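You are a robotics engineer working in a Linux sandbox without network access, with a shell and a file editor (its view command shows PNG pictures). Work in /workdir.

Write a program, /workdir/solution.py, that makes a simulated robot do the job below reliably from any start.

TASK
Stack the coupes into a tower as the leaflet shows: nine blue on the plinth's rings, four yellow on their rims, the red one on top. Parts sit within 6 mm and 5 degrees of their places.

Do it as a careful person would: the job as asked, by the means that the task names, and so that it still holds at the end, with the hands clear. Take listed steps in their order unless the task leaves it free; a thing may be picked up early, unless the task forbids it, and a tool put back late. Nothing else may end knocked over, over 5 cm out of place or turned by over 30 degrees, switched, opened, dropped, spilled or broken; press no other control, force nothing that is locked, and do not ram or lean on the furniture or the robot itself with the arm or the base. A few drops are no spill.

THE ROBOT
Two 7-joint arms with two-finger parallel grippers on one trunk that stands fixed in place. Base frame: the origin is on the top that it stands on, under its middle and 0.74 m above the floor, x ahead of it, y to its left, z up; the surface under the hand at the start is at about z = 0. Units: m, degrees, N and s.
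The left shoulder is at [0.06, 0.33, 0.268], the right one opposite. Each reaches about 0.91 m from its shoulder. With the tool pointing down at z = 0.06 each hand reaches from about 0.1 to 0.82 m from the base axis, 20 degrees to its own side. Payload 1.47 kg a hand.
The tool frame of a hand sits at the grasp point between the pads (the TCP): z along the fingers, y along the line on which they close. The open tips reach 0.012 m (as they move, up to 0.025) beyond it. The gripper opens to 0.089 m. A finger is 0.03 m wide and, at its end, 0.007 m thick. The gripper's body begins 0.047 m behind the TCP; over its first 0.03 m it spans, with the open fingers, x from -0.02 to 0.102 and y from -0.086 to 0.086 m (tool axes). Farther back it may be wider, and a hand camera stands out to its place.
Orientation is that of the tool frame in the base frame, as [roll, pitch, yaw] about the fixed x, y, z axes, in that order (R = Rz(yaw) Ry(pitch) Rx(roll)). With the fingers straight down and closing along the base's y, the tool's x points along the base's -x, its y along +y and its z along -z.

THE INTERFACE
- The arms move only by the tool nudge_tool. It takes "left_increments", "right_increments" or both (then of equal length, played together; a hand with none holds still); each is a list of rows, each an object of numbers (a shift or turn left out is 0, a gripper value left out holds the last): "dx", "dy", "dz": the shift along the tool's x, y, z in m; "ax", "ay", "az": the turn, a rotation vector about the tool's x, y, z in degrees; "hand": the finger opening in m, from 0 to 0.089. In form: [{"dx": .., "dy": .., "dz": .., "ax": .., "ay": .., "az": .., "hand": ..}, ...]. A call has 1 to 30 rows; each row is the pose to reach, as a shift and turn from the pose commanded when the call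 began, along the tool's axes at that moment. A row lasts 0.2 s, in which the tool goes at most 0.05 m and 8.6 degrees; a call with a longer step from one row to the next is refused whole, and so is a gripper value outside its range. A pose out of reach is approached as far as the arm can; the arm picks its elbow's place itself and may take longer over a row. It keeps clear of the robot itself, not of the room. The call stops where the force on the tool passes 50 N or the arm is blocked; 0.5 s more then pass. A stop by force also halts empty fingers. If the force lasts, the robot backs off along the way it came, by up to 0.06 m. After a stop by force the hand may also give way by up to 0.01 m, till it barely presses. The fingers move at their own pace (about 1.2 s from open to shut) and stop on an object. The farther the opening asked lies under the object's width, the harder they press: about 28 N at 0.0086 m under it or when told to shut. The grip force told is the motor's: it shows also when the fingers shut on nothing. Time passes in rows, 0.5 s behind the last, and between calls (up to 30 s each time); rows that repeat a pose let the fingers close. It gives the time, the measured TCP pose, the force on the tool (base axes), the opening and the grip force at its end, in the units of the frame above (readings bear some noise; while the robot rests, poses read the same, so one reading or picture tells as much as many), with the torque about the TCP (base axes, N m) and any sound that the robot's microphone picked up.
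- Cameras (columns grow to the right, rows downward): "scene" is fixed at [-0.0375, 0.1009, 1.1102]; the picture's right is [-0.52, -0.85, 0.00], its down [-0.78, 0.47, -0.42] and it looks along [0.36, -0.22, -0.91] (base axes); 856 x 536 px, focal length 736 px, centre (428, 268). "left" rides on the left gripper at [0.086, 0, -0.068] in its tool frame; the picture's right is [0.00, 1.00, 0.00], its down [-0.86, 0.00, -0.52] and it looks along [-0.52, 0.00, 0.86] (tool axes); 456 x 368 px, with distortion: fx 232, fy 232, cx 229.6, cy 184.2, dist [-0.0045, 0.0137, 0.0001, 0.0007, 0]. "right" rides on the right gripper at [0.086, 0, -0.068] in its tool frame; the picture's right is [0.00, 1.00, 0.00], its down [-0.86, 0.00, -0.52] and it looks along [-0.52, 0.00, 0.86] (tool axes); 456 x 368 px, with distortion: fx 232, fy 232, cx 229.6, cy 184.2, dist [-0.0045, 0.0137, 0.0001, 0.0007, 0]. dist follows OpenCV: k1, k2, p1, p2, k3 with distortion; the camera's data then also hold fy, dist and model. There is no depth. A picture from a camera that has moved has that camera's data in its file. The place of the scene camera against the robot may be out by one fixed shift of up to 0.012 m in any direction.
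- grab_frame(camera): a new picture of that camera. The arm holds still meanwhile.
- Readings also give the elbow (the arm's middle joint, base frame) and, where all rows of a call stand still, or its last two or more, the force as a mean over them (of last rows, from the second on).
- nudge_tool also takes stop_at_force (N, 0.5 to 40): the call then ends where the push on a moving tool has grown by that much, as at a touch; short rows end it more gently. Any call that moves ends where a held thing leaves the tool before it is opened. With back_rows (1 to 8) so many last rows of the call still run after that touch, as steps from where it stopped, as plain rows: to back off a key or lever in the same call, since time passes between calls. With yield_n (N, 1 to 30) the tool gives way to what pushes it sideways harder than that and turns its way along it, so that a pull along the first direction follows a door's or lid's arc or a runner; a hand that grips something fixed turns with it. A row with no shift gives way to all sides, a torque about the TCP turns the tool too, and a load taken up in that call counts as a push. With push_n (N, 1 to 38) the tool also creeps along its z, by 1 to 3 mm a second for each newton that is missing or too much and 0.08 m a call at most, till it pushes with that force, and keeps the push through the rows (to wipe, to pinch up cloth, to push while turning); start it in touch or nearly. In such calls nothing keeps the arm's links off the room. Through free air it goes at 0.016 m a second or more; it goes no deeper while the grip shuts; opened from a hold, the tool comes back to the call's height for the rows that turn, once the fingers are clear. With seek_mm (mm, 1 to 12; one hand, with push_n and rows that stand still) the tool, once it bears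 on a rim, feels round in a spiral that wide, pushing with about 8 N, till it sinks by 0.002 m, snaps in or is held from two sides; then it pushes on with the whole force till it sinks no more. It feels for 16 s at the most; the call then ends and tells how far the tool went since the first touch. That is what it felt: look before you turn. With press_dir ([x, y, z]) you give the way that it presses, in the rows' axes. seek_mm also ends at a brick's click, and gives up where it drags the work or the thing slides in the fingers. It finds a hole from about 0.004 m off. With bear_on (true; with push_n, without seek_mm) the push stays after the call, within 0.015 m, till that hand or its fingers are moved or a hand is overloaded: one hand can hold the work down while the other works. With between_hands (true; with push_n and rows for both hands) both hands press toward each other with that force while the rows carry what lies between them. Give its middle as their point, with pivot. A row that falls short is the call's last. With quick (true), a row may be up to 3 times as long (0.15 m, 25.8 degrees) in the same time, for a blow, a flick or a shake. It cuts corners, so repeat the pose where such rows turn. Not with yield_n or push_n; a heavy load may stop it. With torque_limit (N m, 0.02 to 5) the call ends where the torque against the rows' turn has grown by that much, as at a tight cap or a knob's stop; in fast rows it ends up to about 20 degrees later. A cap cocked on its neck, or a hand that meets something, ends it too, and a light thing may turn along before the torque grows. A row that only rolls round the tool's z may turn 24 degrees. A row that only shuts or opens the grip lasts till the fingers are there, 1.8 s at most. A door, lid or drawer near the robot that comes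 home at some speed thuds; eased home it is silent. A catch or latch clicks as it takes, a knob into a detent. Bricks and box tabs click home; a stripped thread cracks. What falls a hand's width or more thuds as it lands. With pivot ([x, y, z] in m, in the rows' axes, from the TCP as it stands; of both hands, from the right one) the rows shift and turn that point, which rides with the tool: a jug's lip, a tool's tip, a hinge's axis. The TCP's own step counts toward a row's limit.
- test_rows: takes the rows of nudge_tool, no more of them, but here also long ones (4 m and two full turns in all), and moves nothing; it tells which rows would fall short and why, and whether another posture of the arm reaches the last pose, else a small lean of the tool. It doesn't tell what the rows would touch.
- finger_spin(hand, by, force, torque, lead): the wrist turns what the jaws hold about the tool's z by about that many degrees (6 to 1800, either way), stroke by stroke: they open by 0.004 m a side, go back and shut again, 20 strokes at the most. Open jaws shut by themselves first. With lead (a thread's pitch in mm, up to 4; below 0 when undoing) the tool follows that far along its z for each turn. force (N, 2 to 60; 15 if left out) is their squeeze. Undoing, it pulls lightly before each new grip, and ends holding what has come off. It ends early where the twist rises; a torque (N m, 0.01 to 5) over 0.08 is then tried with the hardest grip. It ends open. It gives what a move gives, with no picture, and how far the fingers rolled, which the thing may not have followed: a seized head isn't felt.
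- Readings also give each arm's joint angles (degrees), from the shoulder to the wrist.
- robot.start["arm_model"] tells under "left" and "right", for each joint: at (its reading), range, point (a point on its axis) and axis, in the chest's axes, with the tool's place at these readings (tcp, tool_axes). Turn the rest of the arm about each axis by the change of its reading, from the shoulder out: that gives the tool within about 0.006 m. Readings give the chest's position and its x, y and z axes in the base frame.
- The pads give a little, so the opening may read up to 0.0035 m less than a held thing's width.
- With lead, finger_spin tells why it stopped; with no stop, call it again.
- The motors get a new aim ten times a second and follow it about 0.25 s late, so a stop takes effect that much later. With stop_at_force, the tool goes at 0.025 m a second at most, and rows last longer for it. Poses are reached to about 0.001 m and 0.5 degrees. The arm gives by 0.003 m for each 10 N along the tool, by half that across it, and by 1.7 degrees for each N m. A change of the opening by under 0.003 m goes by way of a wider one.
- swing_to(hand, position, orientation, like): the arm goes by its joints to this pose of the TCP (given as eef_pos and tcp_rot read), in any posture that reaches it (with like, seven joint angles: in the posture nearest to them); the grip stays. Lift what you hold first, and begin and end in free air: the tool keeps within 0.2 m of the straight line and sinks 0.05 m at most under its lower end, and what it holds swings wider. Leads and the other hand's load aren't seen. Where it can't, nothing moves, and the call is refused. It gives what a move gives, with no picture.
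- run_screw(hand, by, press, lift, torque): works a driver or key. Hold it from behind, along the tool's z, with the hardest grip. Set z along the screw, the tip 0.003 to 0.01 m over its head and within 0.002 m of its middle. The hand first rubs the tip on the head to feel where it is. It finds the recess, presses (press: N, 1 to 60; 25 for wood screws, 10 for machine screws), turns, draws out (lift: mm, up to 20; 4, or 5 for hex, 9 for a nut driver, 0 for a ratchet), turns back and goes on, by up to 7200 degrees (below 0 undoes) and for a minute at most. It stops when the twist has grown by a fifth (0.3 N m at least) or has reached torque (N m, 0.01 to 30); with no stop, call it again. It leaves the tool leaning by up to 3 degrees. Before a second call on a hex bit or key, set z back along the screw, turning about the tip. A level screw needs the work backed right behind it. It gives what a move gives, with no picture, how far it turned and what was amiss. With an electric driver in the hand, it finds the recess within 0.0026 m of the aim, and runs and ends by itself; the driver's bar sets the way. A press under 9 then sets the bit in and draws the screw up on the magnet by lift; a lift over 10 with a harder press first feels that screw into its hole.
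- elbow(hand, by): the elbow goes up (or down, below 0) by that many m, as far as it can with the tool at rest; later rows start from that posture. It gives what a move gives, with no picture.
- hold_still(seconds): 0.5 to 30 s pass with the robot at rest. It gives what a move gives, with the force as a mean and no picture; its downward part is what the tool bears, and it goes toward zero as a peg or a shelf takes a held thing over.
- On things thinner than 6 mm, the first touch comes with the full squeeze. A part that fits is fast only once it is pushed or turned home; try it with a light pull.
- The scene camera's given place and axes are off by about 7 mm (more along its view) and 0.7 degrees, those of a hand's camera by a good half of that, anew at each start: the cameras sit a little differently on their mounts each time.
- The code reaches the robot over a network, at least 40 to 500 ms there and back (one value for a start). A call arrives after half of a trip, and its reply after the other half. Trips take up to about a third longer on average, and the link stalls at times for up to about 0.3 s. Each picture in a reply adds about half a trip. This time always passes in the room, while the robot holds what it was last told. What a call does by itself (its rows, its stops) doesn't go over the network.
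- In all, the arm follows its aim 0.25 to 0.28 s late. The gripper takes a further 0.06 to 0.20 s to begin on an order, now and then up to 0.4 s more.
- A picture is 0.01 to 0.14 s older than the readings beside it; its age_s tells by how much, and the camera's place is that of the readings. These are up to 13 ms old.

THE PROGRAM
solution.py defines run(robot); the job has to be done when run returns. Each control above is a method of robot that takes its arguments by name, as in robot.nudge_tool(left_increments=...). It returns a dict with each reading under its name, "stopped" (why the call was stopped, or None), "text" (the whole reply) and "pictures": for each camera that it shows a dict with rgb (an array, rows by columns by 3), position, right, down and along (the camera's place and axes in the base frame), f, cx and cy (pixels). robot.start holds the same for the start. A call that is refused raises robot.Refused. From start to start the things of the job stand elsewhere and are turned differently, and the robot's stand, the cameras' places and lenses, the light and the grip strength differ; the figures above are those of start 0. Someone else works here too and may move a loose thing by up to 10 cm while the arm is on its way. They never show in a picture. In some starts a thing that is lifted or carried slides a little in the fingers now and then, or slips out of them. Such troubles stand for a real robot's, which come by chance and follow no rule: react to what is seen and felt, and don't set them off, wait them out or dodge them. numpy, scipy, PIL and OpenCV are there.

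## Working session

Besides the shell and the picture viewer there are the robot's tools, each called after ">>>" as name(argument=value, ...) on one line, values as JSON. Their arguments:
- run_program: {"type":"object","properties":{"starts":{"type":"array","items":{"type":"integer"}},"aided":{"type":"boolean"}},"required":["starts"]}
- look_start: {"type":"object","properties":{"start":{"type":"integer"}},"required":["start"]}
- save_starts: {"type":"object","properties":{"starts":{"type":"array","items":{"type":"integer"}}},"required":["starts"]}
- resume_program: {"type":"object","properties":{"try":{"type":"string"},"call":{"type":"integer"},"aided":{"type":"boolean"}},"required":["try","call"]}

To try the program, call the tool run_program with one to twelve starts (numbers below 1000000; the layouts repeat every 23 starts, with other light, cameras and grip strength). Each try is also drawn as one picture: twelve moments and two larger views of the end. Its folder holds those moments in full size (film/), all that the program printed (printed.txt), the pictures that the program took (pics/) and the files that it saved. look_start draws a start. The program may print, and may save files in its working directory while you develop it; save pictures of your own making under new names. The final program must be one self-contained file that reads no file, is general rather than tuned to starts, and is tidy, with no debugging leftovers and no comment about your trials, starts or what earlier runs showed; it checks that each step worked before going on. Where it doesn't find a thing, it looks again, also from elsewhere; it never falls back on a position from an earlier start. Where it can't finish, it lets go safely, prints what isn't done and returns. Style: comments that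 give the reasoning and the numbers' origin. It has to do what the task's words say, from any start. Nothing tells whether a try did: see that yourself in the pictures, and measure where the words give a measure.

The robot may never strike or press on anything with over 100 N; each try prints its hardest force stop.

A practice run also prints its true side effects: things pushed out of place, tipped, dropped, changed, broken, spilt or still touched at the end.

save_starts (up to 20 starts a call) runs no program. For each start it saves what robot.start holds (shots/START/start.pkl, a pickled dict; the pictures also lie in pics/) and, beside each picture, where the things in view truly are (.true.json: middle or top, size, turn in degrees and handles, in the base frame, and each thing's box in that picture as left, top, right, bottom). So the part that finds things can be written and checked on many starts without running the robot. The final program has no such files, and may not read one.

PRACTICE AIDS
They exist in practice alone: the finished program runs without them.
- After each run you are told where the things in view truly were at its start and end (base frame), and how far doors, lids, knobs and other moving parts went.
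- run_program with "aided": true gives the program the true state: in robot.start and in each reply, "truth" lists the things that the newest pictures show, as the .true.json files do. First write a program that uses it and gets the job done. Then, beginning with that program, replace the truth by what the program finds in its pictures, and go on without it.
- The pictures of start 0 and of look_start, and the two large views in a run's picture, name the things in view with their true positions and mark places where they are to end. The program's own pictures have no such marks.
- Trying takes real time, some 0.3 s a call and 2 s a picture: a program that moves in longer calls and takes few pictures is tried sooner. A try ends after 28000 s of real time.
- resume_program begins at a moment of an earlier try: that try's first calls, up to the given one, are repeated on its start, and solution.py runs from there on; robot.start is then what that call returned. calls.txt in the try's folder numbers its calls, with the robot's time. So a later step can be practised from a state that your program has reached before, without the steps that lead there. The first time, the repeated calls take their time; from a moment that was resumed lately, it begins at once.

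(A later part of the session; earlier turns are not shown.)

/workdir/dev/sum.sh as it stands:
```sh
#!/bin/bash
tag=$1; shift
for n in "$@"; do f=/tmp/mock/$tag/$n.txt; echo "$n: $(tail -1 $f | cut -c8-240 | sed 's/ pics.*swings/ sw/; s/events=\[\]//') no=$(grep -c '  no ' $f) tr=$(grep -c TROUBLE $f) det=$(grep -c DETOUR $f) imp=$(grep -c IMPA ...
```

>>> run_program(starts=[173,180,182,183,184,185,186,187,188,189,190,191])

```text
start 173: the program ran to its end; ended at 696 s after 461 calls; force stops 0; side effects: none; picture: runs/019_start173/film.png
truly, at the start (base frame, m): slate plinth middle [0.295, -0.2, 0.006], turned -90.0 degrees; blue coupe middle [0.268, 0.039, 0.039], turned -10.0 degrees; blue coupe middle [0.216, -0.387, 0.039], turned 29.0 degrees; blue coupe middle [0.527, 0.091, 0.039], turned 4.0 degrees; blue coupe middle [0.398, -0.355, 0.039], turned 82.0 degrees; blue coupe middle [0.314, 0.164, 0.039], turned 114.0 degrees; blue coupe middle [0.312, -0.472, 0.039], turned -98.0 degrees; blue coupe middle [0.184, 0.16, 0.039], turned 105.0 degrees; blue coupe middle [0.407, -0.482, 0.039], turned 73.0 degrees; yellow coupe middle [0.159, -0.022, 0.039], turned 25.0 degrees; yellow coupe middle [0.46, -0.126, 0.039], turned 179.0 degrees; yellow coupe middle [0.429, 0.136, 0.039], turned -172.0 degrees; yellow coupe middle [0.467, -0.25, 0.039], turned -4.0 degrees; red coupe middle [0.377, -0.02, 0.039], turned 90.0 degrees; leaflet middle [0.619, -0.19, 0.133], turned -92.0 degrees
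truly, at the end (base frame, m): slate plinth middle [0.295, -0.2, 0.006], turned -90.0 degrees; blue coupe middle [0.357, -0.199, 0.051], turned -40.0 degrees; blue coupe middle [0.294, -0.198, 0.051], turned -38.0 degrees; blue coupe middle [0.232, -0.198, 0.051], turned 90.0 degrees; blue coupe middle [0.294, -0.26, 0.051], turned -43.0 degrees; blue coupe middle [0.232, -0.137, 0.051], turned 131.0 degrees; blue coupe middle [0.232, -0.262, 0.051], turned 73.0 degrees; blue coupe middle [0.295, -0.136, 0.051], turned -24.0 degrees; blue coupe middle [0.358, -0.26, 0.051], turned 15.0 degrees; blue coupe middle [0.356, -0.137, 0.051], turned 126.0 degrees; yellow coupe middle [0.264, -0.23, 0.129], turned -18.0 degrees; yellow coupe middle [0.326, -0.168, 0.129], turned -178.0 degrees; yellow coupe middle [0.326, -0.229, 0.129], turned 171.0 degrees; yellow coupe middle [0.265, -0.168, 0.129], turned 0.0 degrees; red coupe middle [0.296, -0.199, 0.207], turned 16.0 degrees
The tower stands.

start 180: the program ran to its end; ended at 613 s after 442 calls; force stops 0; side effects: none; picture: runs/019_start180/film.png
truly, at the start (base frame, m): slate plinth middle [0.219, 0.028, 0.006], turned -94.0 degrees; blue coupe middle [0.205, 0.338, 0.039], turned -129.0 degrees; blue coupe middle [0.362, -0.289, 0.039], turned -129.0 degrees; blue coupe middle [0.508, 0.275, 0.039], turned -143.0 degrees; blue coupe middle [0.183, -0.183, 0.039], turned 150.0 degrees; blue coupe middle [0.377, 0.325, 0.039], turned 16.0 degrees; blue coupe middle [0.33, -0.462, 0.039], turned -17.0 degrees; blue coupe middle [0.37, -0.172, 0.039], turned 100.0 degrees; blue coupe middle [0.207, -0.28, 0.039], turned 44.0 degrees; yellow coupe middle [0.141, 0.22, 0.039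], turned 129.0 degrees; yellow coupe middle [0.429, -0.515, 0.039], turned 27.0 degrees; yellow coupe middle [0.296, 0.228, 0.039], turned 50.0 degrees; yellow coupe middle [0.219, -0.381, 0.039], turned 159.0 degrees; red coupe middle [0.457, -0.067, 0.039], turned 44.0 degrees; leaflet middle [0.621, -0.154, 0.133], turned -90.0 degrees
truly, at the end (base frame, m): slate plinth middle [0.219, 0.028, 0.006], turned -94.0 degrees; blue coupe middle [0.283, 0.085, 0.051], turned -105.0 degrees; blue coupe middle [0.215, -0.034, 0.051], turned -7.0 degrees; blue coupe middle [0.157, 0.032, 0.051], turned -50.0 degrees; blue coupe middle [0.217, 0.028, 0.051], turned 160.0 degrees; blue coupe middle [0.28, 0.025, 0.051], turned 164.0 degrees; blue coupe middle [0.277, -0.039, 0.051], turned 43.0 degrees; blue coupe middle [0.161, 0.094, 0.051], turned 95.0 degrees; blue coupe middle [0.152, -0.029, 0.051], turned 130.0 degrees; blue coupe middle [0.222, 0.09, 0.051], turned 72.0 degrees; yellow coupe middle [0.251, 0.057, 0.129], turned 118.0 degrees; yellow coupe middle [0.19, 0.06, 0.129], turned 125.0 degrees; yellow coupe middle [0.248, -0.005, 0.129], turned 116.0 degrees; yellow coupe middle [0.184, -0.001, 0.129], turned -156.0 degrees; red coupe middle [0.22, 0.03, 0.207], turned 25.0 degrees
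The tower stands.

start 182: the program ran to its end; ended at 692 s after 498 calls; force stops 0; side effects: none; picture: runs/019_start182/film.png
truly, at the start (base frame, m): slate plinth middle [0.245, -0.15, 0.006], turned -90.0 degrees; blue coupe middle [0.107, 0.005, 0.039], turned -7.0 degrees; blue coupe middle [0.233, -0.323, 0.039], turned -18.0 degrees; blue coupe middle [0.205, -0.595, 0.039], turned 53.0 degrees; blue coupe middle [0.142, 0.126, 0.039], turned 179.0 degrees; blue coupe middle [0.066, -0.446, 0.039], turned 63.0 degrees; blue coupe middle [0.286, 0.28, 0.039], turned 82.0 degrees; blue coupe middle [0.063, -0.198, 0.039], turned -54.0 degrees; blue coupe middle [0.409, -0.193, 0.039], turned 171.0 degrees; blue coupe middle [0.192, -0.474, 0.039], turned -31.0 degrees; yellow coupe middle [0.226, 0.124, 0.039], turned -109.0 degrees; yellow coupe middle [0.431, -0.487, 0.039], turned 53.0 degrees; yellow coupe middle [0.367, 0.094, 0.039], turned 116.0 degrees; yellow coupe middle [0.377, -0.325, 0.039], turned -121.0 degrees; red coupe middle [0.412, -0.046, 0.039], turned -66.0 degrees; leaflet middle [0.575, -0.175, 0.133], turned -90.0 degrees
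truly, at the end (base frame, m): slate plinth middle [0.245, -0.15, 0.006], turned -90.0 degrees; blue coupe middle [0.242, -0.214, 0.051], turned 30.0 degrees; blue coupe middle [0.304, -0.088, 0.051], turned 102.0 degrees; blue coupe middle [0.305, -0.15, 0.051], turned 160.0 degrees; blue coupe middle [0.305, -0.211, 0.051], turned -173.0 degrees; blue coupe middle [0.241, -0.15, 0.051], turned 18.0 degrees; blue coupe middle [0.181, -0.088, 0.051], turned 20.0 degrees; blue coupe middle [0.182, -0.212, 0.051], turned -102.0 degrees; blue coupe middle [0.242, -0.089, 0.051], turned -164.0 degrees; blue coupe middle [0.181, -0.151, 0.051], turned -149.0 degrees; yellow coupe middle [0.274, -0.118, 0.129], turned -118.0 degrees; yellow coupe middle [0.276, -0.181, 0.129], turned 101.0 degrees; yellow coupe middle [0.212, -0.12, 0.129], turned -177.0 degrees; yellow coupe middle [0.214, -0.18, 0.129], turned -168.0 degrees; red coupe middle [0.245, -0.15, 0.207], turned -75.0 degrees
Trouble: the fingers did not close on a bowl.
The tower stands.

start 183: the program ran to its end; ended at 694 s after 395 calls; force stops 0; side effects: none; picture: runs/019_start183/film.png
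truly, at the start (base frame, m): slate plinth middle [0.261, -0.004, 0.006], turned 178.0 degrees; blue coupe middle [0.102, 0.163, 0.039], turned -35.0 degrees; blue coupe middle [0.147, -0.18, 0.039], turned 76.0 degrees; blue coupe middle [0.271, -0.173, 0.039], turned -66.0 degrees; blue coupe middle [0.27, 0.294, 0.039], turned -63.0 degrees; blue coupe middle [0.53, -0.287, 0.039], turned 90.0 degrees; blue coupe middle [0.321, 0.421, 0.039], turned 7.0 degrees; blue coupe middle [0.361, -0.313, 0.039], turned -25.0 degrees; blue coupe middle [0.44, 0.167, 0.039], turned 152.0 degrees; blue coupe middle [0.201, -0.323, 0.039], turned 151.0 degrees; yellow coupe middle [0.195, 0.184, 0.039], turned 31.0 degrees; yellow coupe middle [0.196, -0.41, 0.039], turned 174.0 degrees; yellow coupe middle [0.418, 0.356, 0.039], turned 57.0 degrees; yellow coupe middle [0.431, -0.033, 0.039], turned 31.0 degrees; red coupe middle [0.351, 0.193, 0.039], turned 173.0 degrees; leaflet middle [0.603, 0.041, 0.133], turned -92.0 degrees
truly, at the end (base frame, m): slate plinth middle [0.261, -0.004, 0.006], turned 178.0 degrees; blue coupe middle [0.319, -0.069, 0.051], turned 37.0 degrees; blue coupe middle [0.322, -0.008, 0.051], turned 28.0 degrees; blue coupe middle [0.259, -0.006, 0.051], turned -74.0 degrees; blue coupe middle [0.257, -0.066, 0.051], turned -131.0 degrees; blue coupe middle [0.262, 0.057, 0.051], turned 157.0 degrees; blue coupe middle [0.198, -0.002, 0.051], turned -74.0 degrees; blue coupe middle [0.2, 0.06, 0.051], turned 29.0 degrees; blue coupe middle [0.195, -0.064, 0.051], turned 173.0 degrees; blue coupe middle [0.324, 0.055, 0.051], turned -162.0 degrees; yellow coupe middle [0.292, 0.026, 0.129], turned 14.0 degrees; yellow coupe middle [0.23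, 0.028, 0.129], turned -97.0 degrees; yellow coupe middle [0.288, -0.037, 0.129], turned -10.0 degrees; yellow coupe middle [0.227, -0.034, 0.129], turned 27.0 degrees; red coupe middle [0.26, -0.004, 0.207], turned -119.0 degrees
The tower stands.

start 184: the program ran to its end; ended at 711 s after 472 calls; force stops 0; side effects: none; picture: runs/019_start184/film.png
truly, at the start (base frame, m): slate plinth middle [0.379, -0.195, 0.006], turned -2.0 degrees; blue coupe middle [0.221, 0.147, 0.039], turned -99.0 degrees; blue coupe middle [0.279, -0.388, 0.039], turned -149.0 degrees; blue coupe middle [0.519, -0.61, 0.039], turned 161.0 degrees; blue coupe middle [0.247, 0.039, 0.039], turned 114.0 degrees; blue coupe middle [0.451, -0.449, 0.039], turned -106.0 degrees; blue coupe middle [0.461, 0.186, 0.039], turned 1.0 degrees; blue coupe middle [0.397, -0.612, 0.039], turned 76.0 degrees; blue coupe middle [0.43, 0.021, 0.039], turned -46.0 degrees; blue coupe middle [0.08, -0.202, 0.039], turned 173.0 degrees; yellow coupe middle [0.112, -0.112, 0.039], turned -83.0 degrees; yellow coupe middle [0.351, 0.187, 0.039], turned -130.0 degrees; yellow coupe middle [0.4, -0.354, 0.039], turned -172.0 degrees; red coupe middle [0.209, -0.226, 0.039], turned -87.0 degrees; leaflet middle [0.608, -0.188, 0.133], turned -90.0 degrees
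truly, at the end (base frame, m): slate plinth middle [0.379, -0.195, 0.006], turned -2.0 degrees; blue coupe middle [0.38, -0.133, 0.051], turned -7.0 degrees; blue coupe middle [0.375, -0.258, 0.051], turned -122.0 degrees; blue coupe middle [0.439, -0.198, 0.051], turned -140.0 degrees; blue coupe middle [0.318, -0.131, 0.051], turned 79.0 degrees; blue coupe middle [0.437, -0.26, 0.051], turned -76.0 degrees; blue coupe middle [0.442, -0.136, 0.051], turned 79.0 degrees; blue coupe middle [0.377, -0.197, 0.051], turned 144.0 degrees; blue coupe middle [0.316, -0.194, 0.051], turned -62.0 degrees; blue coupe middle [0.315, -0.255, 0.051], turned 46.0 degrees; yellow coupe middle [0.348, -0.163, 0.129], turned -132.0 degrees; yellow coupe middle [0.408, -0.228, 0.129], turned 34.0 degrees; yellow coupe middle [0.412, -0.166, 0.129], turned -151.0 degrees; yellow coupe middle [0.345, -0.226, 0.129], turned 160.0 degrees; red coupe middle [0.38, -0.195, 0.207], turned -74.0 degrees
Trouble: the fingers met something on their way down.
The tower stands.

start 185: the program ran to its end; ended at 1655 s after 920 calls; force stops 0; side effects: none; picture: runs/019_start185/film.png
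truly, at the start (base frame, m): slate plinth middle [0.254, -0.153, 0.006], turned 84.0 degrees; blue coupe middle [0.324, 0.058, 0.039], turned -152.0 degrees; blue coupe middle [0.254, -0.361, 0.039], turned 116.0 degrees; blue coupe middle [0.435, -0.676, 0.039], turned -54.0 degrees; blue coupe middle [0.153, 0.179, 0.039], turned -118.0 degrees; blue coupe middle [0.407, -0.478, 0.039], turned -48.0 degrees; blue coupe middle [0.345, 0.16, 0.039], turned 28.0 degrees; blue coupe middle [0.533, -0.539, 0.039], turned -29.0 degrees; blue coupe middle [0.444, -0.032, 0.039], turned -67.0 degrees; blue coupe middle [0.155, -0.487, 0.039], turned 9.0 degrees; yellow coupe middle [0.181, 0.045, 0.039], turned 25.0 degrees; yellow coupe middle [0.264, -0.602, 0.039], turned 122.0 degrees; yellow coupe middle [0.595, 0.108, 0.039], turned 73.0 degrees; yellow coupe middle [0.321, -0.45, 0.039], turned -88.0 degrees; red coupe middle [0.444, -0.135, 0.039], turned -62.0 degrees; leaflet middle [0.609, -0.217, 0.133], turned -91.0 degrees
truly, at the end (base frame, m): slate plinth middle [0.254, -0.153, 0.006], turned 84.0 degrees; blue coupe middle [0.324, 0.058, 0.039], turned -152.0 degrees; blue coupe middle [0.254, -0.361, 0.039], turned 116.0 degrees; blue coupe middle [0.435, -0.676, 0.039], turned -54.0 degrees; blue coupe middle [0.153, 0.179, 0.039], turned -118.0 degrees; blue coupe middle [0.407, -0.478, 0.039], turned -48.0 degrees; blue coupe middle [0.345, 0.16, 0.039], turned 28.0 degrees; blue coupe middle [0.533, -0.539, 0.039], turned -29.0 degrees; blue coupe middle [0.444, -0.032, 0.039], turned -67.0 degrees; blue coupe middle [0.155, -0.487, 0.039], turned 9.0 degrees; yellow coupe middle [0.181, 0.045, 0.039], turned 25.0 degrees; yellow coupe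 middle [0.264, -0.602, 0.039], turned 122.0 degrees; yellow coupe middle [0.595, 0.108, 0.039], turned 73.0 degrees; yellow coupe middle [0.321, -0.45, 0.039], turned -88.0 degrees; red coupe middle [0.444, -0.135, 0.039], turned -62.0 degrees
Trouble: another coupe is not where it was seen.
Trouble: another coupe is not where it was seen.
Trouble: another coupe is not where it was seen.
Trouble: another coupe is not where it was seen.
Trouble: another coupe is not where it was seen.
Trouble: another coupe is not where it was seen.
Trouble: another coupe is not where it was seen.
Trouble: another coupe is not where it was seen.
Trouble: another coupe is not where it was seen.
Trouble: another coupe is not where it was seen.
Trouble: another coupe is not where it was seen.
Trouble: another coupe is not where it was seen.
Trouble: another coupe is not where it was seen.
Trouble: another coupe is not where it was seen.
Trouble: another coupe is not where it was seen.
Trouble: another coupe is not where it was seen.
Trouble: another coupe is not where it was seen.
Trouble: another coupe is not where it was seen.
Trouble: another coupe is not where it was seen.
Trouble: another coupe is not where it was seen.
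Trouble: another coupe is not where it was seen.
Trouble: another coupe is not where it was seen.
Trouble: another coupe is not where it was seen.
Trouble: another coupe is not where it was seen.
Trouble: another coupe is not where it was seen.
Trouble: another coupe is not where it was seen.
Trouble: another coupe is not where it was seen.
Trouble: another coupe is not where it was seen.
Trouble: another coupe is not where it was seen.
Trouble: another coupe is not where it was seen.
Not done: blue at [-1.0, -1.0], blue at [-1.0, 0.0], blue at [-1.0, 1.0], blue at [0.0, -1.0], blue at [0.0, 0.0], blue at [0.0, 1.0], blue at [1.0, -1.0], blue at [1.0, 0.0], blue at [1.0, 1.0], yellow at [-0.5, -0.5], yellow at [-0.5, 0.5], yellow at [0.5, -0.5], yellow at [0.5, 0.5], red at [0.0, 0.0].

start 186: the program ran to its end; ended at 551 s after 391 calls; force stops 0; side effects: none; picture: runs/019_start186/film.png
truly, at the start (base frame, m): slate plinth middle [0.255, 0.024, 0.006], turned -177.0 degrees; blue coupe middle [0.315, 0.438, 0.039], turned -3.0 degrees; blue coupe middle [0.259, -0.152, 0.039], turned -43.0 degrees; blue coupe middle [0.302, -0.318, 0.039], turned 38.0 degrees; blue coupe middle [0.066, 0.106, 0.039], turned 82.0 degrees; blue coupe middle [0.447, -0.034, 0.039], turned -83.0 degrees; blue coupe middle [0.292, 0.223, 0.039], turned 158.0 degrees; blue coupe middle [0.581, -0.286, 0.039], turned -97.0 degrees; blue coupe middle [0.069, 0.209, 0.039], turned 37.0 degrees; blue coupe middle [0.186, -0.246, 0.039], turned -166.0 degrees; yellow coupe middle [0.433, 0.222, 0.039], turned -156.0 degrees; yellow coupe middle [0.095, -0.173, 0.039], turned -34.0 degrees; yellow coupe middle [0.507, 0.323, 0.039], turned 33.0 degrees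; yellow coupe middle [0.41, -0.184, 0.039], turned -111.0 degrees; red coupe middle [0.401, 0.417, 0.039], turned 120.0 degrees; leaflet middle [0.625, 0.051, 0.133], turned -90.0 degrees
truly, at the end (base frame, m): slate plinth middle [0.255, 0.024, 0.006], turned -177.0 degrees; blue coupe middle [0.317, 0.028, 0.051], turned -68.0 degrees; blue coupe middle [0.189, 0.085, 0.051], turned -126.0 degrees; blue coupe middle [0.192, 0.022, 0.051], turned 97.0 degrees; blue coupe middle [0.254, 0.025, 0.051], turned 128.0 degrees; blue coupe middle [0.253, 0.087, 0.051], turned -58.0 degrees; blue coupe middle [0.315, 0.091, 0.051], turned 144.0 degrees; blue coupe middle [0.196, -0.039, 0.051], turned -39.0 degrees; blue coupe middle [0.256, -0.036, 0.051], turned 93.0 degrees; blue coupe middle [0.32, -0.033, 0.051], turned 139.0 degrees; yellow coupe middle [0.222, 0.054, 0.129], turned 153.0 degrees; yellow coupe middle [0.289, -0.004, 0.129], turned -48.0 degrees; yellow coupe middle [0.225, -0.007, 0.129], turned -27.0 degrees; yellow coupe middle [0.285, 0.057, 0.129], turned -86.0 degrees; red coupe middle [0.256, 0.024, 0.207], turned 49.0 degrees
The tower stands.

start 187: the program ran to its end; ended at 735 s after 438 calls; force stops 0; side effects: none; picture: runs/019_start187/film.png
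truly, at the start (base frame, m): slate plinth middle [0.223, -0.096, 0.006], turned -78.0 degrees; blue coupe middle [0.389, 0.161, 0.039], turned -10.0 degrees; blue coupe middle [0.423, -0.151, 0.039], turned -73.0 degrees; blue coupe middle [0.572, -0.347, 0.039], turned 170.0 degrees; blue coupe middle [0.231, 0.098, 0.039], turned -52.0 degrees; blue coupe middle [0.213, -0.322, 0.039], turned 125.0 degrees; blue coupe middle [0.282, 0.259, 0.039], turned 60.0 degrees; blue coupe middle [0.308, -0.29, 0.039], turned 119.0 degrees; blue coupe middle [0.417, -0.029, 0.039], turned -70.0 degrees; blue coupe middle [0.388, -0.515, 0.039], turned -130.0 degrees; yellow coupe middle [0.141, 0.154, 0.039], turned 15.0 degrees; yellow coupe middle [0.412, -0.387, 0.039], turned -6.0 degrees; yellow coupe middle [0.483, 0.244, 0.039], turned 164.0 degrees; red coupe middle [0.391, 0.258, 0.039], turned 133.0 degrees; leaflet middle [0.593, -0.07, 0.133], turned -84.0 degrees
truly, at the end (base frame, m): slate plinth middle [0.223, -0.096, 0.006], turned -78.0 degrees; blue coupe middle [0.282, -0.083, 0.051], turned -45.0 degrees; blue coupe middle [0.295, -0.145, 0.051], turned -48.0 degrees; blue coupe middle [0.161, -0.111, 0.051], turned -26.0 degrees; blue coupe middle [0.222, -0.098, 0.051], turned 59.0 degrees; blue coupe middle [0.268, -0.024, 0.051], turned 169.0 degrees; blue coupe middle [0.209, -0.038, 0.051], turned 15.0 degrees; blue coupe middle [0.234, -0.157, 0.051], turned 152.0 degrees; blue coupe middle [0.174, -0.171, 0.051], turned -52.0 degrees; blue coupe middle [0.148, -0.05, 0.051], turned -29.0 degrees; yellow coupe middle [0.245, -0.061, 0.129], turned 21.0 degrees; yellow coupe middle [0.2, -0.133, 0.129], turned 45.0 degrees; yellow coupe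 middle [0.258, -0.12, 0.129], turned -128.0 degrees; yellow coupe middle [0.186, -0.072, 0.129], turned 131.0 degrees; red coupe middle [0.222, -0.096, 0.207], turned -158.0 degrees
Trouble: the blue coupe is not where it was seen.
The tower stands.

start 188: the program ran to its end; ended at 614 s after 385 calls; force stops 0; side effects: none; picture: runs/019_start188/film.png
truly, at the start (base frame, m): slate plinth middle [0.246, -0.003, 0.006], turned -84.0 degrees; blue coupe middle [0.309, 0.293, 0.039], turned -24.0 degrees; blue coupe middle [0.286, -0.205, 0.039], turned 10.0 degrees; blue coupe middle [0.428, -0.18, 0.039], turned 9.0 degrees; blue coupe middle [0.428, 0.427, 0.039], turned 138.0 degrees; blue coupe middle [0.439, -0.27, 0.039], turned -177.0 degrees; blue coupe middle [0.399, 0.293, 0.039], turned 88.0 degrees; blue coupe middle [0.324, -0.361, 0.039], turned 91.0 degrees; blue coupe middle [0.108, 0.168, 0.039], turned -42.0 degrees; blue coupe middle [0.472, -0.397, 0.039], turned 74.0 degrees; yellow coupe middle [0.241, 0.401, 0.039], turned 143.0 degrees; yellow coupe middle [0.181, -0.286, 0.039], turned 116.0 degrees; yellow coupe middle [0.183, 0.301, 0.039], turned 67.0 degrees; yellow coupe middle [0.435, -0.065, 0.039], turned 103.0 degrees; red coupe middle [0.2, 0.212, 0.039], turned -71.0 degrees; leaflet middle [0.614, -0.018, 0.133], turned -89.0 degrees
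truly, at the end (base frame, m): slate plinth middle [0.246, -0.003, 0.006], turned -84.0 degrees; blue coupe middle [0.182, -0.009, 0.051], turned -84.0 degrees; blue coupe middle [0.3, 0.067, 0.051], turned -57.0 degrees; blue coupe middle [0.247, -0.003, 0.051], turned 54.0 degrees; blue coupe middle [0.238, 0.059, 0.051], turned 55.0 degrees; blue coupe middle [0.306, 0.002, 0.051], turned -135.0 degrees; blue coupe middle [0.189, -0.07, 0.051], turned 27.0 degrees; blue coupe middle [0.252, -0.065, 0.051], turned 149.0 degrees; blue coupe middle [0.177, 0.053, 0.051], turned -37.0 degrees; blue coupe middle [0.313, -0.056, 0.051], turned 134.0 degrees; yellow coupe middle [0.218, -0.037, 0.129], turned 106.0 degrees; yellow coupe middle [0.274, 0.029, 0.129], turned 66.0 degrees; yellow coupe middle [0.28, -0.031, 0.129], turned 27.0 degrees; yellow coupe middle [0.212, 0.023, 0.129], turned 134.0 degrees; red coupe middle [0.247, -0.002, 0.207], turned -96.0 degrees
The tower stands.

start 189: the program ran to its end; ended at 557 s after 402 calls; force stops 0; side effects: none; picture: runs/019_start189/film.png
truly, at the start (base frame, m): slate plinth middle [0.205, 0.142, 0.006], turned -169.0 degrees; blue coupe middle [0.269, 0.327, 0.039], turned -43.0 degrees; blue coupe middle [0.424, 0.047, 0.039], turned 61.0 degrees; blue coupe middle [0.357, -0.284, 0.039], turned 92.0 degrees; blue coupe middle [0.498, 0.379, 0.039], turned 165.0 degrees; blue coupe middle [0.376, -0.189, 0.039], turned -172.0 degrees; blue coupe middle [0.392, 0.332, 0.039], turned -113.0 degrees; blue coupe middle [0.355, -0.074, 0.039], turned 9.0 degrees; blue coupe middle [0.449, 0.215, 0.039], turned -117.0 degrees; blue coupe middle [0.112, -0.146, 0.039],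 turned -158.0 degrees; yellow coupe middle [0.316, 0.436, 0.039], turned 21.0 degrees; yellow coupe middle [0.235, -0.239, 0.039], turned 81.0 degrees; yellow coupe middle [0.492, 0.492, 0.039], turned -95.0 degrees; yellow coupe middle [0.242, -0.156, 0.039], turned -6.0 degrees; leaflet middle [0.617, 0.096, 0.133], turned -90.0 degrees
truly, at the end (base frame, m): slate plinth middle [0.205, 0.142, 0.006], turned -169.0 degrees; blue coupe middle [0.144, 0.13, 0.051], turned -90.0 degrees; blue coupe middle [0.155, 0.07, 0.051], turned 35.0 degrees; blue coupe middle [0.253, 0.215, 0.051], turned 155.0 degrees; blue coupe middle [0.265, 0.154, 0.051], turned 96.0 degrees; blue coupe middle [0.193, 0.202, 0.051], turned -126.0 degrees; blue coupe middle [0.203, 0.142, 0.051], turned -147.0 degrees; blue coupe middle [0.132, 0.19, 0.051], turned -6.0 degrees; blue coupe middle [0.216, 0.082, 0.051], turned 165.0 degrees; blue coupe middle [0.276, 0.094, 0.051], turned 117.0 degrees; yellow coupe middle [0.169, 0.165, 0.129], turned -65.0 degrees; yellow coupe middle [0.242, 0.118, 0.129], turned 120.0 degrees; yellow coupe middle [0.181, 0.106, 0.129], turned 175.0 degrees; yellow coupe middle [0.23, 0.178, 0.129], turned -63.0 degrees; red coupe middle [0.205, 0.142, 0.207], turned -36.0 degrees
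Trouble: the blue coupe is not where it was seen.
The tower stands.

start 190: the program ran to its end; ended at 803 s after 538 calls; force stops 0; side effects: none; picture: runs/019_start190/film.png
truly, at the start (base frame, m): slate plinth middle [0.225, 0.137, 0.006], turned 3.0 degrees; blue coupe middle [0.356, 0.444, 0.039], turned -153.0 degrees; blue coupe middle [0.427, -0.286, 0.039], turned 89.0 degrees; blue coupe middle [0.368, -0.142, 0.039], turned 0.0 degrees; blue coupe middle [0.401, 0.567, 0.039], turned 43.0 degrees; blue coupe middle [0.343, -0.047, 0.039], turned -164.0 degrees; blue coupe middle [0.348, 0.355, 0.039], turned -6.0 degrees; blue coupe middle [0.234, -0.083, 0.039], turned 161.0 degrees; blue coupe middle [0.19, 0.326, 0.039], turned 146.0 degrees; blue coupe middle [0.117, -0.129, 0.039], turned 53.0 degrees; yellow coupe middle [0.236, 0.471, 0.039], turned 129.0 degrees; yellow coupe middle [0.137, -0.231, 0.039], turned -44.0 degrees; yellow coupe middle [0.455, 0.401, 0.039], turned -96.0 degrees; yellow coupe middle [0.446, 0.139, 0.039], turned 24.0 degrees; red coupe middle [0.444, -0.011, 0.039], turned 26.0 degrees; leaflet middle [0.609, 0.1, 0.133], turned -90.0 degrees
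truly, at the end (base frame, m): slate plinth middle [0.225, 0.137, 0.006], turned 3.0 degrees; blue coupe middle [0.286, 0.142, 0.051], turned 144.0 degrees; blue coupe middle [0.163, 0.134, 0.051], turned 160.0 degrees; blue coupe middle [0.284, 0.203, 0.051], turned 32.0 degrees; blue coupe middle [0.166, 0.074, 0.051], turned -28.0 degrees; blue coupe middle [0.161, 0.197, 0.051], turned -176.0 degrees; blue coupe middle [0.225, 0.138, 0.051], turned -80.0 degrees; blue coupe middle [0.222, 0.201, 0.051], turned -176.0 degrees; blue coupe middle [0.29, 0.08, 0.051], turned 100.0 degrees; blue coupe middle [0.228, 0.078, 0.051], turned 49.0 degrees; yellow coupe middle [0.197, 0.105, 0.129], turned 33.0 degrees; yellow coupe middle [0.257, 0.109, 0.129], turned -137.0 degrees; yellow coupe middle [0.255, 0.172, 0.129], turned -147.0 degrees; yellow coupe middle [0.192, 0.167, 0.129], turned -9.0 degrees; red coupe middle [0.225, 0.138, 0.207], turned 8.0 degrees
Trouble: the blue coupe slipped out.
Trouble: there is no room for the coupe as it is held now.
Trouble: there is no room for the coupe as it is held now.
The tower stands.

start 191: the program ran to its end; ended at 631 s after 408 calls; force stops 0; side effects: none; picture: runs/019_start191/film.png
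truly, at the start (base frame, m): slate plinth middle [0.296, 0.007, 0.006], turned -92.0 degrees; blue coupe middle [0.467, 0.113, 0.039], turned -104.0 degrees; blue coupe middle [0.08, -0.139, 0.039], turned -11.0 degrees; blue coupe middle [0.277, -0.42, 0.039], turned -30.0 degrees; blue coupe middle [0.244, 0.392, 0.039], turned -115.0 degrees; blue coupe middle [0.228, -0.223, 0.039], turned -81.0 degrees; blue coupe middle [0.415, 0.39, 0.039], turned -2.0 degrees; blue coupe middle [0.478, -0.445, 0.039], turned -165.0 degrees; blue coupe middle [0.12, 0.071, 0.039], turned -137.0 degrees; blue coupe middle [0.302, -0.321, 0.039], turned -11.0 degrees; yellow coupe middle [0.27, 0.297, 0.039], turned 179.0 degrees; yellow coupe middle [0.35, -0.174, 0.039], turned -169.0 degrees; yellow coupe middle [0.399, 0.232, 0.039], turned 43.0 degrees; yellow coupe middle [0.38, -0.27, 0.039], turned -176.0 degrees; red coupe middle [0.511, 0.331, 0.039], turned 36.0 degrees; leaflet middle [0.624, -0.004, 0.133], turned -90.0 degrees
truly, at the end (base frame, m): slate plinth middle [0.296, 0.007, 0.006], turned -92.0 degrees; blue coupe middle [0.293, 0.006, 0.051], turned -122.0 degrees; blue coupe middle [0.292, -0.056, 0.051], turned -14.0 degrees; blue coupe middle [0.231, -0.054, 0.051], turned 56.0 degrees; blue coupe middle [0.234, 0.069, 0.051], turned 170.0 degrees; blue coupe middle [0.295, 0.068, 0.051], turned -55.0 degrees; blue coupe middle [0.355, 0.004, 0.051], turned -59.0 degrees; blue coupe middle [0.233, 0.007, 0.051], turned -91.0 degrees; blue coupe middle [0.354, -0.057, 0.051], turned -121.0 degrees; blue coupe middle [0.358, 0.067, 0.051], turned 12.0 degrees; yellow coupe middle [0.326, 0.036, 0.129], turned 142.0 degrees; yellow coupe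 middle [0.263, -0.024, 0.129], turned 177.0 degrees; yellow coupe middle [0.325, -0.026, 0.129], turned 87.0 degrees; yellow coupe middle [0.264, 0.039, 0.129], turned -128.0 degrees; red coupe middle [0.295, 0.009, 0.207], turned -26.0 degrees
Trouble: the blue coupe is not where it was seen.
The tower stands.
```

```bash
cd /workdir; head -70 runs/019_start185/dbg.txt | cut -c1-200; cat /tmp/g.out; cd dev; ./sum.sh g f4 f9 f13 f16 f17 f19 f21 f23 f24 f28 f31 f39 f47 f49 f50
```

```text
[0] room: leaflet [ 0.53  -0.228  0.   ] walls [-0.812  0.428] 0.63
[0] cal scene 84 [ 0.2666 -0.1442 -4.5745  0.022 ]
[0] cal left 104 [ 0.3105 -0.1582 -6.0017  0.0178]
[0] cal right 0 [ 0.65  -0.186 29.     0.012]
[3] cal left 44 [ 0.2612 -0.088  -6.0714  0.0172]
[4] cal scene 86 [ 0.2666 -0.1442 -4.5877  0.022 ]
[7] cal right 175 [ 0.2525 -0.1587 -5.4185  0.0205]
[7] home left [  0.36   0.28   0.36 180.     0.   -10.  ] [ 10.   -34.09   0.   125.88   0.    88.21  -0.01]
[7] home right [  0.24  -0.64   0.36 180.     0.   -60.  ] [ 24.24 -51.61 -50.   114.12 -37.84 101.89  38.64]
[20] cal left 215 [ 0.2508 -0.153  -6.0517  0.0178]
[20] cal left 201 [ 0.2557 -0.1537 -6.0201  0.0177]
[20] cal left 206 [ 0.256  -0.1481 -6.0034  0.0179]
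[20] room: leaflet [ 0.522 -0.22   3.   ] walls [-0.812  0.428] 0.63
[20] home left [  0.36   0.28   0.36 180.     0.   -10.  ] [ 10.   -34.09   0.   125.88   0.    88.21  -0.01]
[20] home right [  0.24  -0.64   0.36 180.     0.   -60.  ] [ 24.24 -51.61 -50.   114.12 -37.84 101.89  38.64]
[37] cal right 210 [ 0.2584 -0.15   -5.3863  0.0202]
[37] cal right 216 [ 0.2551 -0.1574 -5.3738  0.0214]
[37] cal right 213 [ 0.2487 -0.1532 -5.3543  0.0218]
[37] room: leaflet [ 0.522 -0.22   0.   ] walls [-0.812  0.428] 0.63
[44] cal scene 80 [ 0.2666 -0.1442 -4.5917  0.022 ]
[44] room: leaflet [ 0.53 -0.22  0.  ] walls [-0.812  0.4  ] 0.54
[44] room: leaflet [ 0.522 -0.22   3.   ] walls [-0.828  0.4  ] 0.52
[44] home left [  0.4    0.21   0.36 180.     0.   -20.  ] [ 20.   -22.54   0.   117.42   0.    85.13  -0.01]
[44] home right [  0.24  -0.64   0.36 180.     0.   -60.  ] [ 24.24 -51.61 -50.   114.12 -37.84 101.89  38.64]
[44]   new blue [0.341 0.049 0.   ] scene 0.6
[44]   new blue [0.361 0.155 0.   ] scene 0.55
[44]   new blue [ 0.466 -0.042  0.   ] scene 0.62
[44]   new blue [ 0.468 -0.705  0.   ] scene 0.62
[44]   new blue [ 0.276 -0.384  0.   ] scene 0.74
[44]   new blue [ 0.436 -0.502  0.   ] scene 0.83
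[44]   new blue [ 0.566 -0.562  0.   ] scene 0.84
[44]   new yellow [ 0.346 -0.473  0.   ] scene 0.83
[44]   new red [ 0.468 -0.147  0.   ] scene 0.69
[44]   shifted blue [ 0.443 -0.031  0.   ] left 1.0
[44]   shifted blue [0.323 0.059 0.   ] left 1.0
[44]   shifted blue [0.345 0.161 0.   ] left 0.99
[44]   new yellow [0.595 0.109 0.   ] left 0.97
[44]   shifted red [ 0.444 -0.134  0.   ] left 1.0
[44]   new blue [ 0.157 -0.487  0.   ] right 0.97
[44]   shifted yellow [ 0.322 -0.451  0.   ] right 0.87
[44]   new yellow [ 0.265 -0.603  0.   ] right 0.97
[44]   shifted blue [ 0.253 -0.359  0.   ] left 0.97
[44]   new yellow [0.181 0.046 0.   ] left 0.97
[44]   gone yellow [0.595 0.109 0.   ] scene
[44]   shifted blue [0.341 0.049 0.   ] scene 0.64
[44]   shifted blue [0.361 0.155 0.   ] scene 0.55
[44]   shifted blue [ 0.466 -0.042  0.   ] scene 0.67
[44]   shifted blue [ 0.276 -0.384  0.   ] scene 0.75
[44]   shifted yellow [ 0.346 -0.473  0.   ] scene 0.84
[44]   shifted red [ 0.468 -0.147  0.   ] scene 0.69
[44] front [1. 1.] [47.1 30.4 15.9 15.3] 
 [[ 0.3  0.9  0.9  0.9  0.9  0.9  0.9  0.9  0.9  0.3  0.9  0.9  0.9  0.2]
 [20.   1.7  1.   1.8  1.2  0.9  1.1  0.9  0.9  0.6  0.9  0.9  0.9  0.2]]
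[44] plinth at [ 0.2534 -0.1515 -5.8531  0.012 ], rings fit to 0.23 mm; leaflet at [ 0.522 -0.22   3.   ]; middle -0.214 {'left': [1.4, -2.2, 6.7, 0.4, -0.1, 0.3], 'right': [-2.5, -5.9, 7.2, -0.2, 0.6
[45]   hint [0.595 0.109] ['blue', 'yellow']
[45]   DETOUR left 4 False
[55]   shifted blue [ 0.443 -0.031  0.   ] left 0.97
[55]   shifted blue [0.345 0.162 0.   ] left 0.74
[55]   shifted blue [0.324 0.06  0.   ] left 0.94
[55]   new yellow [0.595 0.109 0.   ] left 1.0
[55]   hint [0.168 0.141] ['blue']
[55]   DETOUR left 5 False
[64]   new blue [0.153 0.181 0.   ] left 1.0
[64] searched; missing [] 14
[73]   gone yellow [0.594 0.11  0.   ] scene
[73]   shifted blue [0.341 0.049 0.   ] scene 0.64
[73]   shifted blue [0.361 0.155 0.   ] scene 0.57
[73]   shifted blue [ 0.466 -0.041  0.   ] scene 0.69
[73]   shifted blue [ 0.254 -0.361  0.   ] right 0.96
[73] TROUBLE another coupe is not where it was seen [  0.166  -0.517   0.139 179.96   20.04  -73.387] 
f4:  45 OK  done=14 worst=0.3 carries=21 t=729 sw=20  cpu 40 no=3 tr=2 det=0 imp=0
f9:  26 BAD done=5 worst=426.3 carries=13 t=567 sw=30 events=['arm hits things left', 'fell short: joint[  0.41   0.06   0.1  180.    57.64 -81.61]'] cpu 35 no=4 tr=10 det=1 imp=0
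f13:  56 OK  done=14 worst=0.3 carries=15 t=499 sw=11  cpu 30 no=2 tr=0 det=1 imp=0
f16:  {'seed': 16, 'slips': {16: 'lie', 9: 'stand', 15: 'lie'}, 'knocks': {15: 'shift'}, 'moves': [], 'jitter': 1} no=0 tr=0 det=0 imp=0
f17:  46 BAD done=0 worst=491.1 carries=6 t=276 sw=47  cpu 51 no=40 tr=2 det=3 imp=3
f19:  37 BAD done=0 worst=431.7 carries=0 t=47 sw=10  cpu 14 no=0 tr=8 det=0 imp=0
f21:  18 OK  done=14 worst=0.3 carries=48 t=1655 sw=106  cpu 361 no=940 tr=5 det=6 imp=3
f23:  2 OK  done=14 worst=0.3 carries=23 t=887 sw=31  cpu 67 no=0 tr=2 det=2 imp=3
f24:  {'seed': 24, 'slips': {15: 'lie', 8: 'lie'}, 'knocks': {}, 'moves': [13], 'jitter': 1} no=0 tr=0 det=0 imp=0
f28:  41 OK  done=14 worst=0.3 carries=22 t=809 sw=45  cpu 47 no=4 tr=3 det=1 imp=0
f31:  34 BAD done=14 worst=0.3 carries=44 t=1677 sw=130 events=['held rams support'] cpu 516 no=1131 tr=8 det=4 imp=5
f39:  61 OK  done=14 worst=0.3 carries=43 t=1412 sw=57  cpu 264 no=1023 tr=2 det=6 imp=4
f47:  6 OK  done=14 worst=0.3 carries=32 t=1255 sw=102  cpu 113 no=204 tr=4 det=3 imp=4
f49:  2 BAD done=14 worst=0.2 carries=21 t=763 sw=30 events=['fell short: joint[   0.46   -0.04    0.15  180.04  -72.27 -104.97]'] cpu 49 no=21 tr=4 det=2 imp=0
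f50:  {'seed': 50, 'slips': {14: 'slide', 16: 'stand', 11: 'lie'}, 'knocks': {}, 'moves': [14, 9], 'jitter': 1} no=0 tr=0 det=0 imp=0
```

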